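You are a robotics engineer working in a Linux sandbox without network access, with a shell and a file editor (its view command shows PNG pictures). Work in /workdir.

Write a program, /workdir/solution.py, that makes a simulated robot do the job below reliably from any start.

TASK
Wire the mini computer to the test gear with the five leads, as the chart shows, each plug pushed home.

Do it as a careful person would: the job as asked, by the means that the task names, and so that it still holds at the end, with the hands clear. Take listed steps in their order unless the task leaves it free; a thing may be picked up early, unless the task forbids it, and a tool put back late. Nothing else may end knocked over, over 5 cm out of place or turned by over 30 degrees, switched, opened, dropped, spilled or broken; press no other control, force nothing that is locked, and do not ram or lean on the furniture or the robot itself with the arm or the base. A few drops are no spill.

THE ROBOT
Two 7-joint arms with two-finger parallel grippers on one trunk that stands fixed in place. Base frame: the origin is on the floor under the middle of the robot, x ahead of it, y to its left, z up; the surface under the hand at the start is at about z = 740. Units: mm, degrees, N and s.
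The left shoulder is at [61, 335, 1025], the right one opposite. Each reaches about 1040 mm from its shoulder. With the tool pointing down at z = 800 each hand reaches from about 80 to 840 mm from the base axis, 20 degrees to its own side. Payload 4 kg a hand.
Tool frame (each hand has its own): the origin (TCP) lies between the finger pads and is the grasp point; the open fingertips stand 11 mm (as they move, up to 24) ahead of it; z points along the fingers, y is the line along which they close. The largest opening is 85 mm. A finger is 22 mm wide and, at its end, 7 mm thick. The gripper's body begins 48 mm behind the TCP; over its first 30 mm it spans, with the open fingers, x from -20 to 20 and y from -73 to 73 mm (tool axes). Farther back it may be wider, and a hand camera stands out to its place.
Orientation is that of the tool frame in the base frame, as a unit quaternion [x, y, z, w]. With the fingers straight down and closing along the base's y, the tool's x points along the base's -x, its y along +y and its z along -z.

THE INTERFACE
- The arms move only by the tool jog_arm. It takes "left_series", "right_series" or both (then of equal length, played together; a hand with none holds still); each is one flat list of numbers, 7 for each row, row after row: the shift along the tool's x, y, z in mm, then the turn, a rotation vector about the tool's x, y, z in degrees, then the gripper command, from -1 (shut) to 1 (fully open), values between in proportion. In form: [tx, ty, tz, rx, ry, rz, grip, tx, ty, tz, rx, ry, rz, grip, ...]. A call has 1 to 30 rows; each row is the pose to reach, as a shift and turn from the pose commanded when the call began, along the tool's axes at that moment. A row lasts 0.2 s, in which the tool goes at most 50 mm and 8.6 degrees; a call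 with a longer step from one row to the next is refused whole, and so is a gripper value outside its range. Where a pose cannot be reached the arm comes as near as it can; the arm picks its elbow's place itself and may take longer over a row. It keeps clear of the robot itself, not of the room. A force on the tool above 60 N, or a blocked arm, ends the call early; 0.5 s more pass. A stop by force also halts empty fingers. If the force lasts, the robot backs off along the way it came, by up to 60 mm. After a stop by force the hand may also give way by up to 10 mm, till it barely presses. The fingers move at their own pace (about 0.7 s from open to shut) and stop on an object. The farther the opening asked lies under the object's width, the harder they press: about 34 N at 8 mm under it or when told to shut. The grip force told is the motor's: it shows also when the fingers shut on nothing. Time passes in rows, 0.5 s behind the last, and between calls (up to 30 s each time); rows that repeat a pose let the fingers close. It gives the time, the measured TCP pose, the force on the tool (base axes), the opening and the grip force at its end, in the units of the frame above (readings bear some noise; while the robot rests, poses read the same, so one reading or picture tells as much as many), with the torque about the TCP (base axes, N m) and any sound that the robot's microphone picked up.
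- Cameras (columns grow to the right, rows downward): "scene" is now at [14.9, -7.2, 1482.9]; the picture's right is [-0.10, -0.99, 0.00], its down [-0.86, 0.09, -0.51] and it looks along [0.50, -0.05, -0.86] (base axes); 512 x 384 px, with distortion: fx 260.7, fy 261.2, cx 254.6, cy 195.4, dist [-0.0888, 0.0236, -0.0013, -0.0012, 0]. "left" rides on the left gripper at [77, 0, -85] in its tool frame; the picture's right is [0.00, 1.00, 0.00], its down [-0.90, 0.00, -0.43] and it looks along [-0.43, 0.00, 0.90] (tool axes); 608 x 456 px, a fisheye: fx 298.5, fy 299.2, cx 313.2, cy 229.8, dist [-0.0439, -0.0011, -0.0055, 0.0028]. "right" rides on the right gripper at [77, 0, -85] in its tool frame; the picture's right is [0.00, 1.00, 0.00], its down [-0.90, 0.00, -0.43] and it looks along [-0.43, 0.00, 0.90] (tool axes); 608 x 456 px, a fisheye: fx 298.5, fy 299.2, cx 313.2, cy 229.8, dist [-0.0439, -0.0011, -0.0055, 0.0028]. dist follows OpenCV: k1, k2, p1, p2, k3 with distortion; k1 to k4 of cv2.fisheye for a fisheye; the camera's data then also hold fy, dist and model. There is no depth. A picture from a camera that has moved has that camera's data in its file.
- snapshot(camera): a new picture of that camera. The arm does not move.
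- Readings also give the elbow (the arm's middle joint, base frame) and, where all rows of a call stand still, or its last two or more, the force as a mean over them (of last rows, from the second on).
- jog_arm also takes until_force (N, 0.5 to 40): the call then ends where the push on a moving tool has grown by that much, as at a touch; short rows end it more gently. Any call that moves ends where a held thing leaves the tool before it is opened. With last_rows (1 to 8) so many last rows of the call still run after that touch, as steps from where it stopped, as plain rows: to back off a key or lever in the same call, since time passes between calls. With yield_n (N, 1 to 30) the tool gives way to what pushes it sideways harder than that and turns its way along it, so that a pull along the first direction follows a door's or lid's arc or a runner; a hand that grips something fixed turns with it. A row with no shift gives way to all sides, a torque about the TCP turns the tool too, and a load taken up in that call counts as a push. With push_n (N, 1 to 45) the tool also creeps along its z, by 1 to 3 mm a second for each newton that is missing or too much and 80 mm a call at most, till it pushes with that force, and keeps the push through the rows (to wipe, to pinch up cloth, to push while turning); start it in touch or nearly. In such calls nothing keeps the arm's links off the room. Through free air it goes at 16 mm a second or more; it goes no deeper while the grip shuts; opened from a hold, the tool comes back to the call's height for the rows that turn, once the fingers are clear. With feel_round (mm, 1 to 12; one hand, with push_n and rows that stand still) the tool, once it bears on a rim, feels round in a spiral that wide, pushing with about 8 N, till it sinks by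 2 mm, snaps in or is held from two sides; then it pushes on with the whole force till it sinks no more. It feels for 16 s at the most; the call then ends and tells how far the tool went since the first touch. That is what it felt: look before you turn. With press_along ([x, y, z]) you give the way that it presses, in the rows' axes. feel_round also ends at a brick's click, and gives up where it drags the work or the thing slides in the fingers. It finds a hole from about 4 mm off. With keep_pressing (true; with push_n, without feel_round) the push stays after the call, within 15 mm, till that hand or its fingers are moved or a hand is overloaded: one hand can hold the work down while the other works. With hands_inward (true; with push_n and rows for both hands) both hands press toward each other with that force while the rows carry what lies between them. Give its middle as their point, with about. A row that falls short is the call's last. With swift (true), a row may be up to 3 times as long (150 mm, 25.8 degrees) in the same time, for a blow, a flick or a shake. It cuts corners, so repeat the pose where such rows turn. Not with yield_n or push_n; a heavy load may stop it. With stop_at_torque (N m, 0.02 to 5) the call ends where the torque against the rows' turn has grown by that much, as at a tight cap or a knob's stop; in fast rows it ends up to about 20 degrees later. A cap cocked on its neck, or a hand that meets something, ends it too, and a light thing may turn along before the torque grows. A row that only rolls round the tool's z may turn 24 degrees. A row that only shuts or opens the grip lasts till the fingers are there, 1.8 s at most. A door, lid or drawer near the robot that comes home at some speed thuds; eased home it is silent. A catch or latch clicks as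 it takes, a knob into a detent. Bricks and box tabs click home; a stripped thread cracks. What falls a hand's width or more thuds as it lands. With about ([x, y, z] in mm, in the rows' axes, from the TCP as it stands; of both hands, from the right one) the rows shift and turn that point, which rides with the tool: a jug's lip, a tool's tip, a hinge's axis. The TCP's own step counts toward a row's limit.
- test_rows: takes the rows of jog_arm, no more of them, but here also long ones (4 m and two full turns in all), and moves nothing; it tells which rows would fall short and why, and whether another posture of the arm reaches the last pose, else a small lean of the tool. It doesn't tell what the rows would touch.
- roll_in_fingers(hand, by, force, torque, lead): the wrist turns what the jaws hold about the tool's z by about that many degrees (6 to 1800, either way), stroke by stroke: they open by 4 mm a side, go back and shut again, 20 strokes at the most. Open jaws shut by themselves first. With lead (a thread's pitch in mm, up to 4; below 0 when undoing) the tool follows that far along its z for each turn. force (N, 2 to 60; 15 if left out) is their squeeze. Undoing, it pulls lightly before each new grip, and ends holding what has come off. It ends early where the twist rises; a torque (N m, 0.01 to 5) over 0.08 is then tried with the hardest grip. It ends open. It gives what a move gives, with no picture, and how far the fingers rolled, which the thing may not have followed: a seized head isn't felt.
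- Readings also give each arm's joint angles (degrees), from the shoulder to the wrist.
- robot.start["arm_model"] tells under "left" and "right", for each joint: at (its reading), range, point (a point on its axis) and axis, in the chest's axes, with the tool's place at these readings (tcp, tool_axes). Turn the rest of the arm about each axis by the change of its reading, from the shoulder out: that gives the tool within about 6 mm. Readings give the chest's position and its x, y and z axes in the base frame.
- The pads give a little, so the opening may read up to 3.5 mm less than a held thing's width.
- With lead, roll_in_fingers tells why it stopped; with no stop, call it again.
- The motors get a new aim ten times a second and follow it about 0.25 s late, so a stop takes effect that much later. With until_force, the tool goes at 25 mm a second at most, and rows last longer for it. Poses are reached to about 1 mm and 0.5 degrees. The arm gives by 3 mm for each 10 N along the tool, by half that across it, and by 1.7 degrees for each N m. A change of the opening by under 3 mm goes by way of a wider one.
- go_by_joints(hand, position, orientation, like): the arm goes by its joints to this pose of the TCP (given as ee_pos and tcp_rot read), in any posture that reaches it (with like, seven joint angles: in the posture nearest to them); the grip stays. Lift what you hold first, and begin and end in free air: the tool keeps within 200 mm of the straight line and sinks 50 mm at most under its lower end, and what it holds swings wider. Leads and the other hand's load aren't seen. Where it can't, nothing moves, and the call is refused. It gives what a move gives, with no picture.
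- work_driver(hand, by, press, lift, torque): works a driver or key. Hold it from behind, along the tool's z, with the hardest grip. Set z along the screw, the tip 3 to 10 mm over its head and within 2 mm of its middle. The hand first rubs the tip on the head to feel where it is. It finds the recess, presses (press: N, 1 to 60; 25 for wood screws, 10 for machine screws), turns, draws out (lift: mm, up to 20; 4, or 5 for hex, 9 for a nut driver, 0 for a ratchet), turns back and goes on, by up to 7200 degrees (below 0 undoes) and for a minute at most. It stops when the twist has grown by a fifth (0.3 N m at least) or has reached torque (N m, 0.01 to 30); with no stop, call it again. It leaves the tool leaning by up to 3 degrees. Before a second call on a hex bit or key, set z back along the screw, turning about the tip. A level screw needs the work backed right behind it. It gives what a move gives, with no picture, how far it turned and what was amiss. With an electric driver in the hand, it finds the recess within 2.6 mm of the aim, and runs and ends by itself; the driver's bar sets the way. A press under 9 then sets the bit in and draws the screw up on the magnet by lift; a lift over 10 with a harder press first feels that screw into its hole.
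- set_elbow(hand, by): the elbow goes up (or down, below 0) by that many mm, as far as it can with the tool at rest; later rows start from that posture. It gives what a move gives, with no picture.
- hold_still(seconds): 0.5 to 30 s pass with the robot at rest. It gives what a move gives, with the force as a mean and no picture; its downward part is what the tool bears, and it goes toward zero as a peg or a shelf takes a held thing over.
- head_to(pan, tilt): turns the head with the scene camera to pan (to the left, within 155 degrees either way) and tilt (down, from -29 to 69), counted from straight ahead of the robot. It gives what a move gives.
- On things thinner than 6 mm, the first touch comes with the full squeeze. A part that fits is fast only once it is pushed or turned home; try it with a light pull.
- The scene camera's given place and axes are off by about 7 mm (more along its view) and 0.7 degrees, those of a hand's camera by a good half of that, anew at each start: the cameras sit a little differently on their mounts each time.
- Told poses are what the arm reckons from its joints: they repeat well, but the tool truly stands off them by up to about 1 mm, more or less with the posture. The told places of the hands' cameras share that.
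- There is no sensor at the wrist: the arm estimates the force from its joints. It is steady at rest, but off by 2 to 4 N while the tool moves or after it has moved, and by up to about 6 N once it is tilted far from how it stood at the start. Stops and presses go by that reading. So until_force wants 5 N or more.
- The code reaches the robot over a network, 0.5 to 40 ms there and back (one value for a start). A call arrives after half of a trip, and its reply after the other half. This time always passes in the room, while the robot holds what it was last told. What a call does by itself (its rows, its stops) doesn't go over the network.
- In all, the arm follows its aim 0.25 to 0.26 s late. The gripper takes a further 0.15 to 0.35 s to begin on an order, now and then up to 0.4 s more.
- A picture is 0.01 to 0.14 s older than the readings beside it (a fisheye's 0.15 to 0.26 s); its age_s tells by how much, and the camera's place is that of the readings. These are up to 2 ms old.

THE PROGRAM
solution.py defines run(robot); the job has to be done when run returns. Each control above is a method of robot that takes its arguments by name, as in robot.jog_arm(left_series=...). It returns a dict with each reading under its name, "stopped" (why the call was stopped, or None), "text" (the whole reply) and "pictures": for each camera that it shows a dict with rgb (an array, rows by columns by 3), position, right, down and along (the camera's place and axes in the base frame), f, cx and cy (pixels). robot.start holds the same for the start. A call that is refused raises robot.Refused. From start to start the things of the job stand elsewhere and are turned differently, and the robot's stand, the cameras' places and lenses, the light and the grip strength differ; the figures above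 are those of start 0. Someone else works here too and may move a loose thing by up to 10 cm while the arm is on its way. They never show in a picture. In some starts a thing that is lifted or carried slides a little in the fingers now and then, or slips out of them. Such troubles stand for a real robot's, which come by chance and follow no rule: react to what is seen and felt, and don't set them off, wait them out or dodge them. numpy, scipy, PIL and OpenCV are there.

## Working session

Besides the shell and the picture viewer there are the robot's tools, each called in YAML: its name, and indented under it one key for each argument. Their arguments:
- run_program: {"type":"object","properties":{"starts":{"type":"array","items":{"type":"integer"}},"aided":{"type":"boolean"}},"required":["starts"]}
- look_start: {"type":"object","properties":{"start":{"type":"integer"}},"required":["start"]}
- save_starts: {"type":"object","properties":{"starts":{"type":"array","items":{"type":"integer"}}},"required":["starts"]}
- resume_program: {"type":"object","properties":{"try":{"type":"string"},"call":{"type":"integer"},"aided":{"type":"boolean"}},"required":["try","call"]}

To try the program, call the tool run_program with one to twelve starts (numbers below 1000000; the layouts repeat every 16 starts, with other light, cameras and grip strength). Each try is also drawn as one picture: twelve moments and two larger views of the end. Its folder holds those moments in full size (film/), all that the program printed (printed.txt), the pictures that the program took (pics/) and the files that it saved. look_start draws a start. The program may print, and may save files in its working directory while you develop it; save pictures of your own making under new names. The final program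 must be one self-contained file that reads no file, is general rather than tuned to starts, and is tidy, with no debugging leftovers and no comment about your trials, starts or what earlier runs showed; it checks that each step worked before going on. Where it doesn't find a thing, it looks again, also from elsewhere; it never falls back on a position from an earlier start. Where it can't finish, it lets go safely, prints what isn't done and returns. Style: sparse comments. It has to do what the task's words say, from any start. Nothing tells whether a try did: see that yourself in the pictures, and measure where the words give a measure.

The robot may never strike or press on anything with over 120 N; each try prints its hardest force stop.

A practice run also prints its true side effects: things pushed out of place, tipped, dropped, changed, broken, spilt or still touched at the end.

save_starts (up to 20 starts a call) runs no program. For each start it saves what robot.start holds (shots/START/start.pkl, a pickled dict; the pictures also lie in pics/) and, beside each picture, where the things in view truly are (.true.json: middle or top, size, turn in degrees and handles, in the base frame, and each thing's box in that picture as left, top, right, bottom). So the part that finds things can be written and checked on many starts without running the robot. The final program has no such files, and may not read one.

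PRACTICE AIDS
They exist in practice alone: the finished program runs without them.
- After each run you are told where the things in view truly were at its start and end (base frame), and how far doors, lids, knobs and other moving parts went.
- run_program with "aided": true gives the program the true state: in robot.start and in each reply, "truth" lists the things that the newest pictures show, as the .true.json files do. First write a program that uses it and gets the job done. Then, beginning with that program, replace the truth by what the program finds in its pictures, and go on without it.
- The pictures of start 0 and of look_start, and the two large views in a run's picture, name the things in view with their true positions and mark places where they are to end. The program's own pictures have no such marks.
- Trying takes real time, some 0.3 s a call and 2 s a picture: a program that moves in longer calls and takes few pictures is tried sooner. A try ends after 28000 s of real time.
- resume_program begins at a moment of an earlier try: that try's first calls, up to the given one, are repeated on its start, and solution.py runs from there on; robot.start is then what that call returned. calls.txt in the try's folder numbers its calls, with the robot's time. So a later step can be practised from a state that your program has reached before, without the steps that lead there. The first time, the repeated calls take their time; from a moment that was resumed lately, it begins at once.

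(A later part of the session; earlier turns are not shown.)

View /workdir/view/a.png

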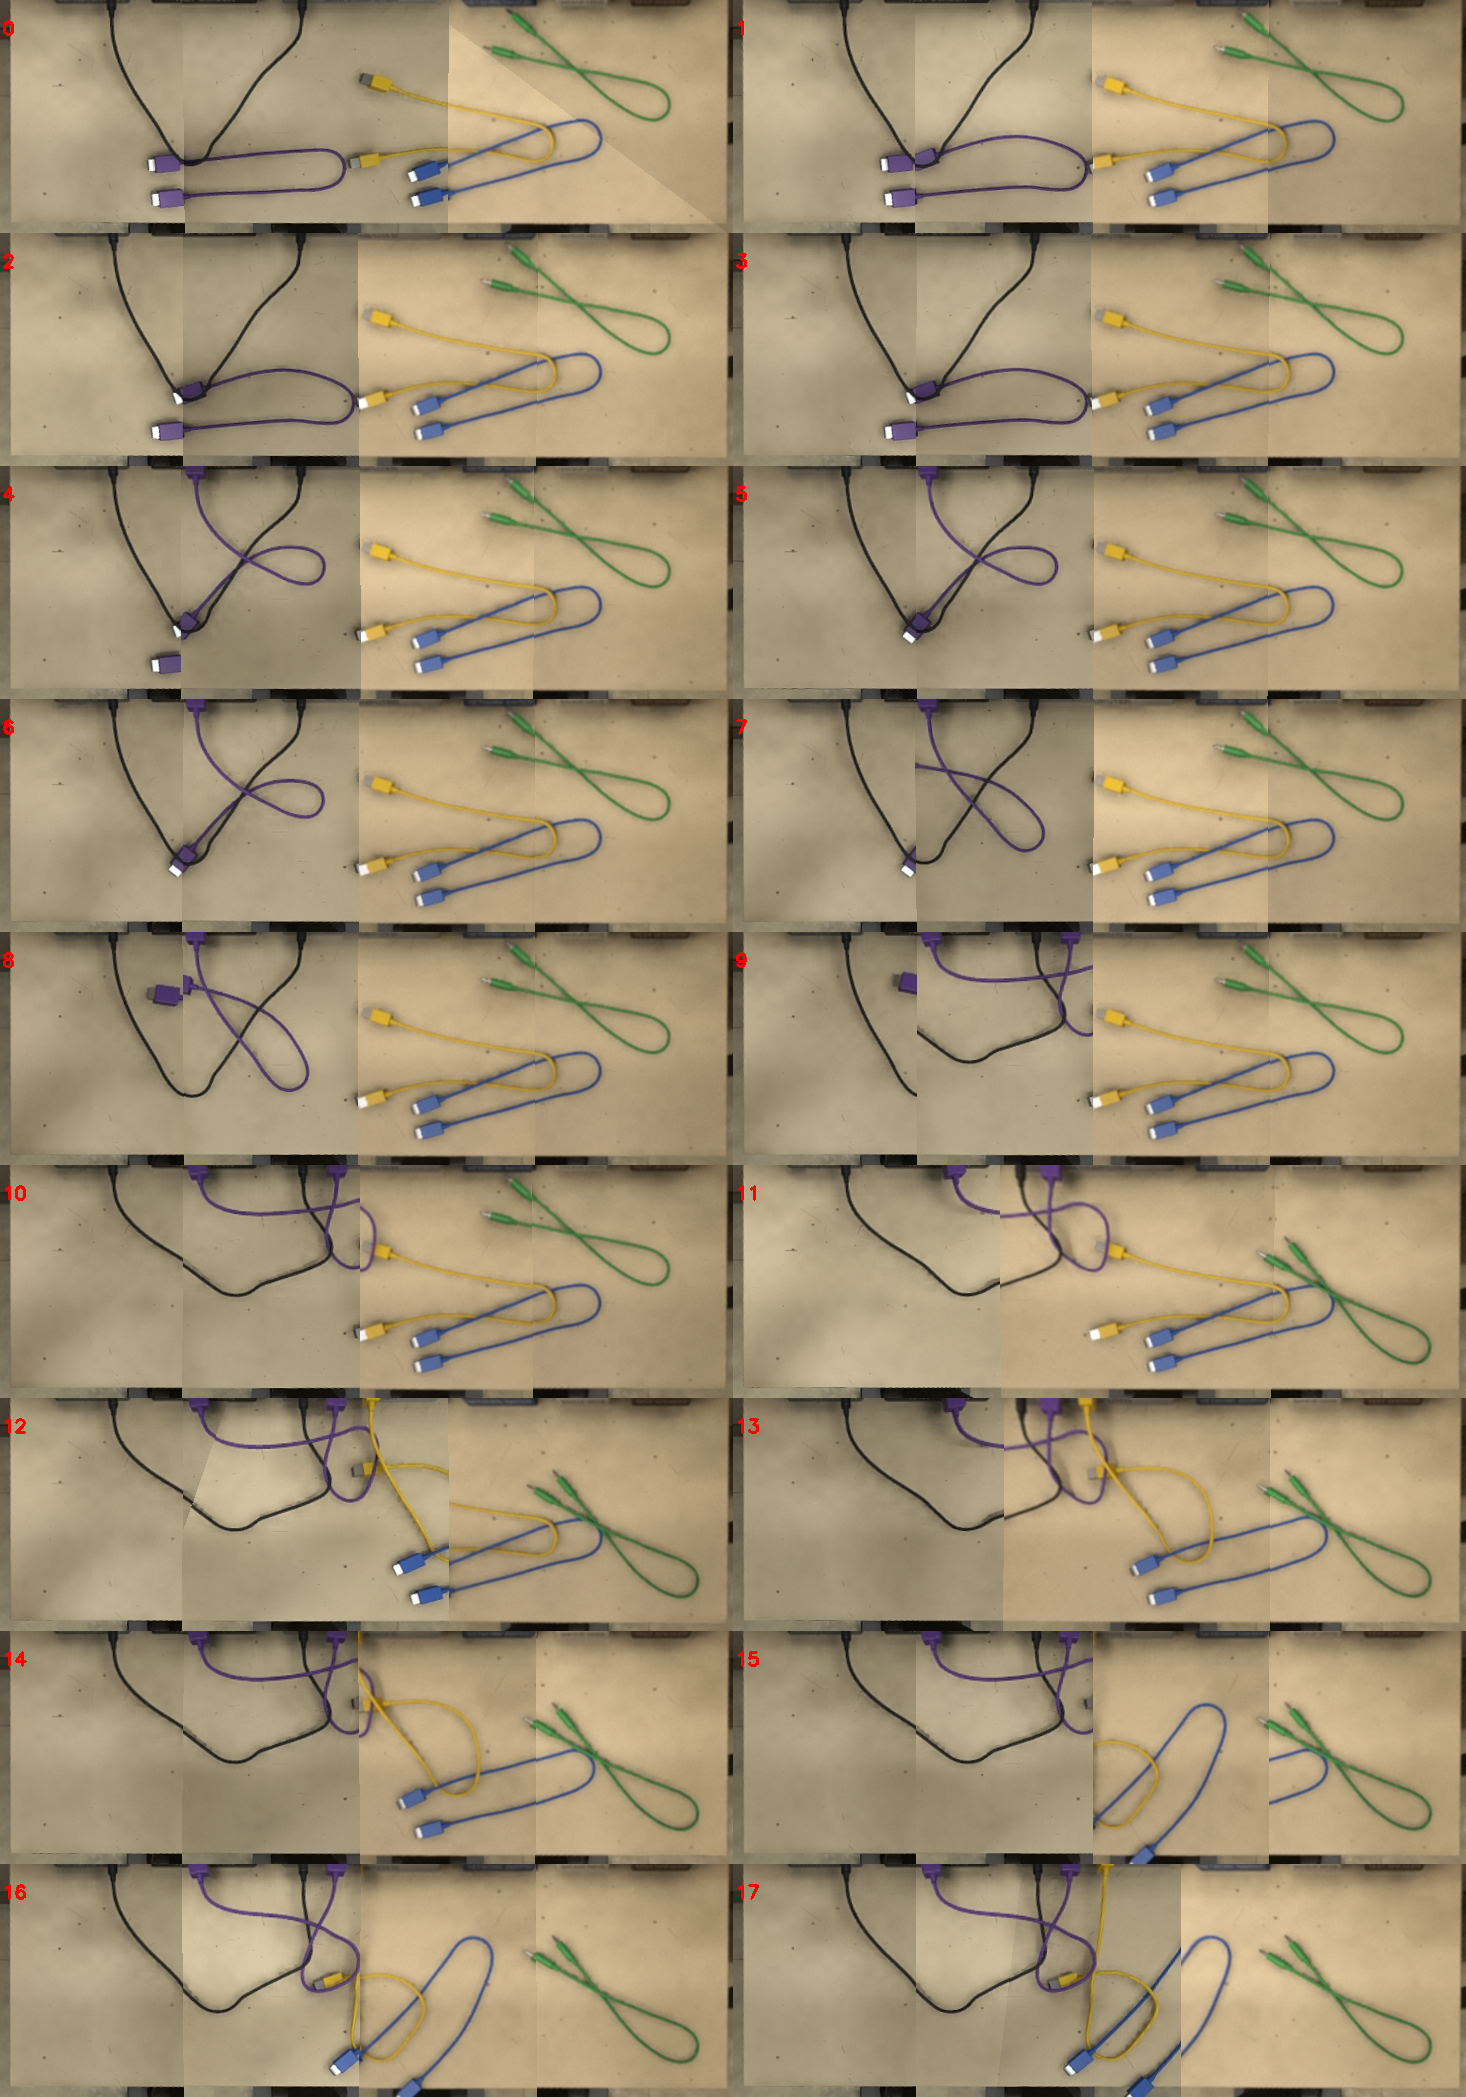

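```bash
cd /workdir && cp dev/bak42/p[0-9]_*.py dev/ && cmp solution.py runs/042_start623/solution.py && echo "identical to the tested file" && grep -n -E "open\(|pickle|truth|log\(" solution.py | head; sed -n '/^\[730\]/,/^\[757\]/p' runs/043_start613/out.txt | cut -c1-200
```

```text
identical to the tested file
279:    smooth = cv2.GaussianBlur(np.log(np.max(greys, 0) + 20), (0, 0), 2)
321:# hue: log(red / green) and log(blue / green) of the sheath, with the table's colour taken as neutral.
335:    logs = np.log(n + 0.05)
565:    grey = camera.sample(points, np.log(camera.rgb.astype(np.float32).mean(2) + 8))
[730] sockets [[481.0, 106.0], [481.0, 69.4], [481.0, 31.4], [481.0, -6.6], [481.0, -44.6], [481.0, 343.0], [481.0, 226.0], [481.0, -119.8], [481.0, -245.6], [481.0, -341.8]]
[730] survey t 1420.4 usb(256 -32 -30 0.87 [(4.5, 0)])
[730]  seated power(0.3 0.3 0.70) video(1.4 0.5 0.79) net(0.9 -0.6 0.68) sound(-0.4 -2.6 0.86) power(-0.5 1.3 0.61) video(1.9 -2.7 0.73) net(1.3 0.4 0.62) sound(0.2 -0.9 0.97)
[730]  order ['usb'] 0
[730]  ways [(28, 'computer USB', [256.0, -32.0]), (28, 'backup drive USB', [256.0, -32.0])]
[730] PLUG computer USB right [256. -32. 745.] -30
[737]  slopes [25. 27. 26. 23. 22. 21. 16. 17. 18.]
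[737]  close [260.6 -32.6 744.5] -25.25 0.04 0.48 [(4.5, 0), (3.0, 0)] 14 
[742]  shut (10, 0) 0 -7.8 [-3.1 -0.  22.7]
[742]  tip? -62 True 35.0 -150.11 33.04
[743]  tipped [ 54.2  78.6 -28.6  55.3  28.3 115.5  78.1] 9.2 []
[757] sockets [[481.0, 106.0], [481.0, 69.4], [481.0, 31.4], [481.0, -6.6], [481.0, -44.6], [481.0, 343.0], [481.0, 226.0], [481.0, -119.8], [481.0, -245.6], [481.0, -341.8]]
```

View /workdir/runs/043_start613/film.png

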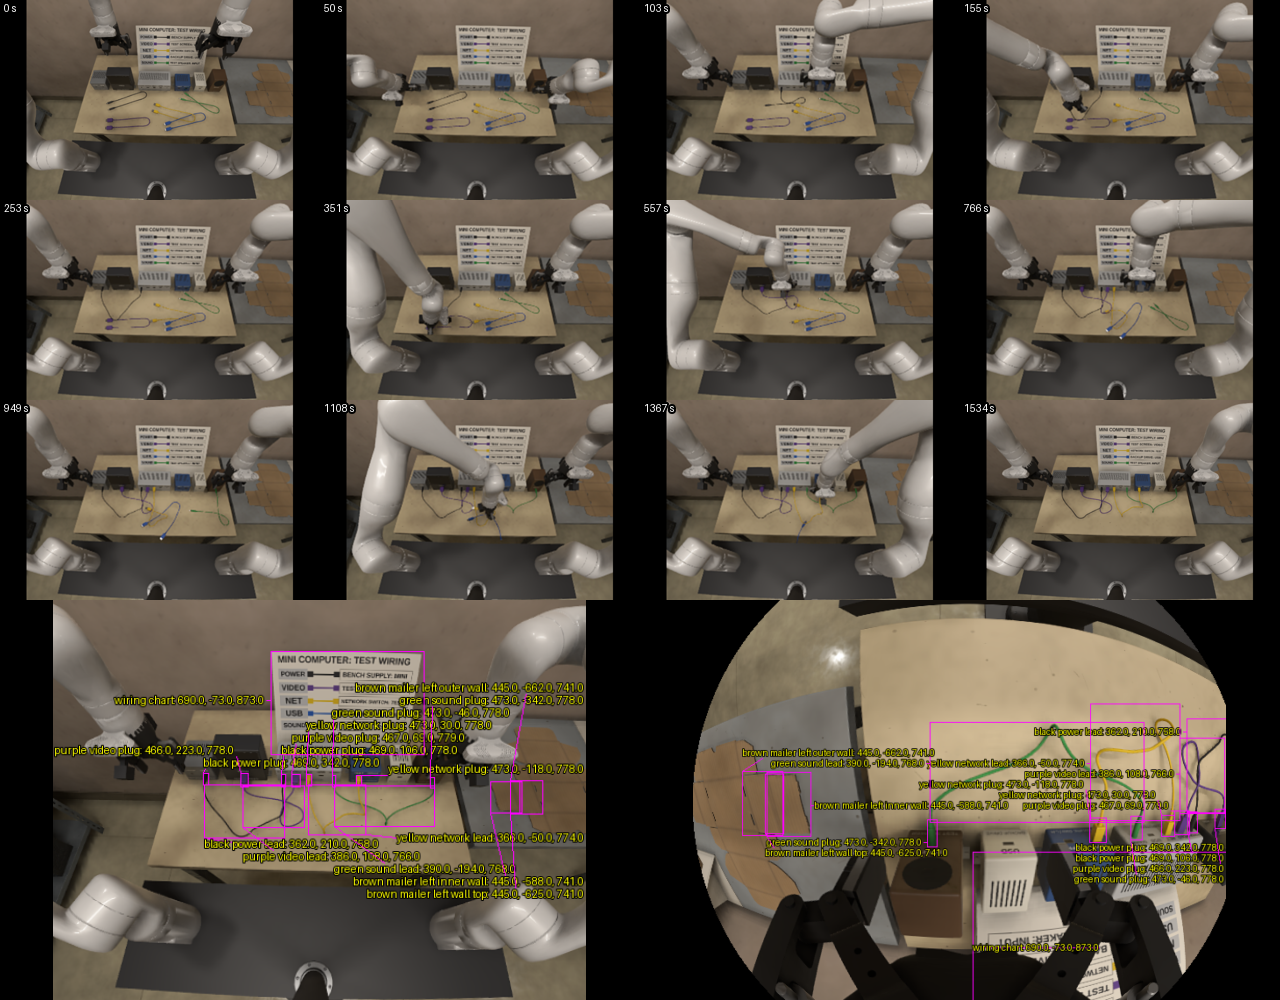

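View /workdir/runs/042_start623/film.png

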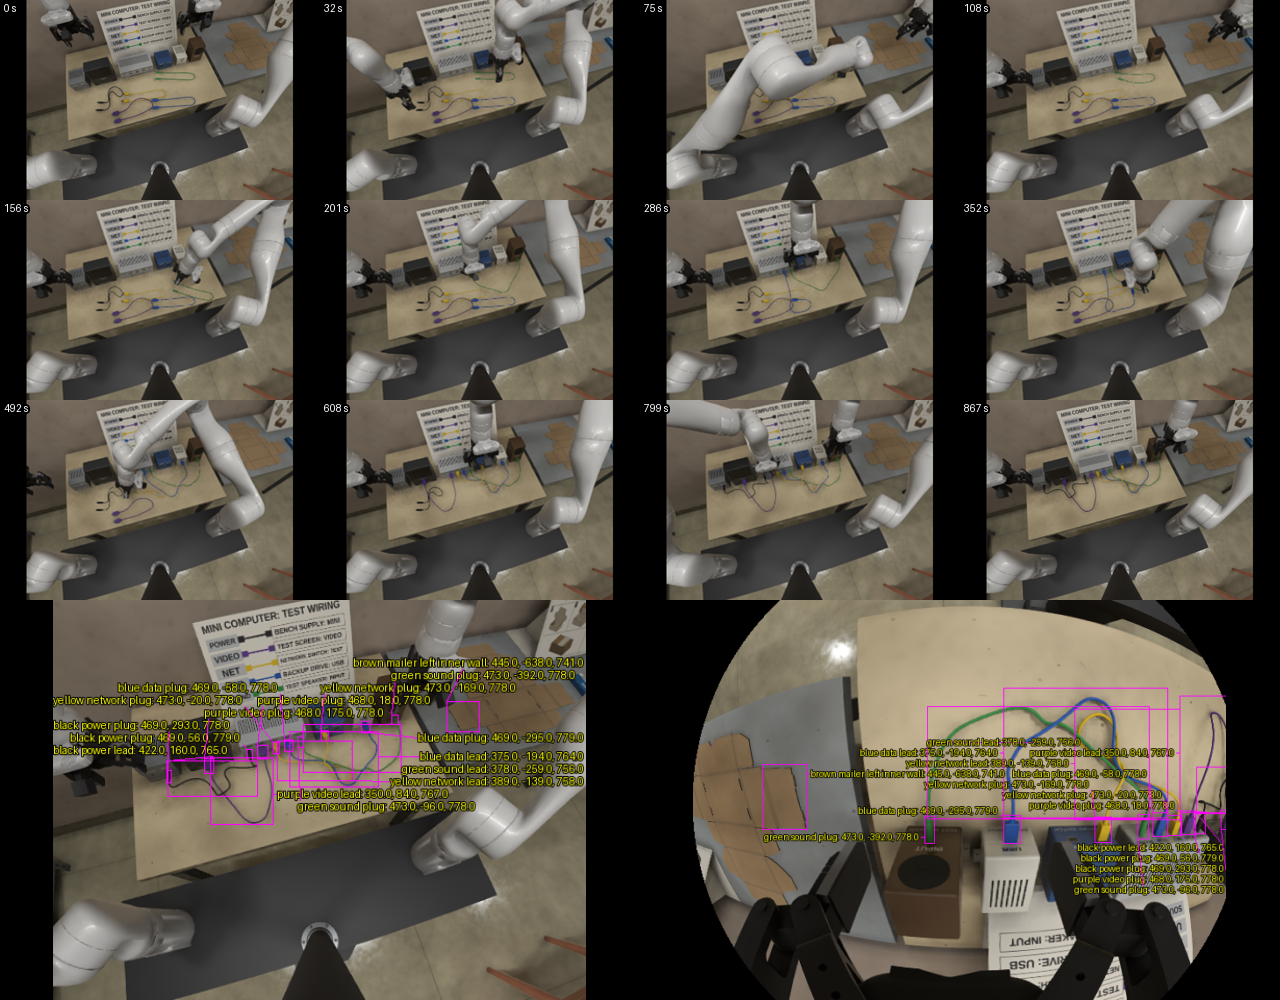

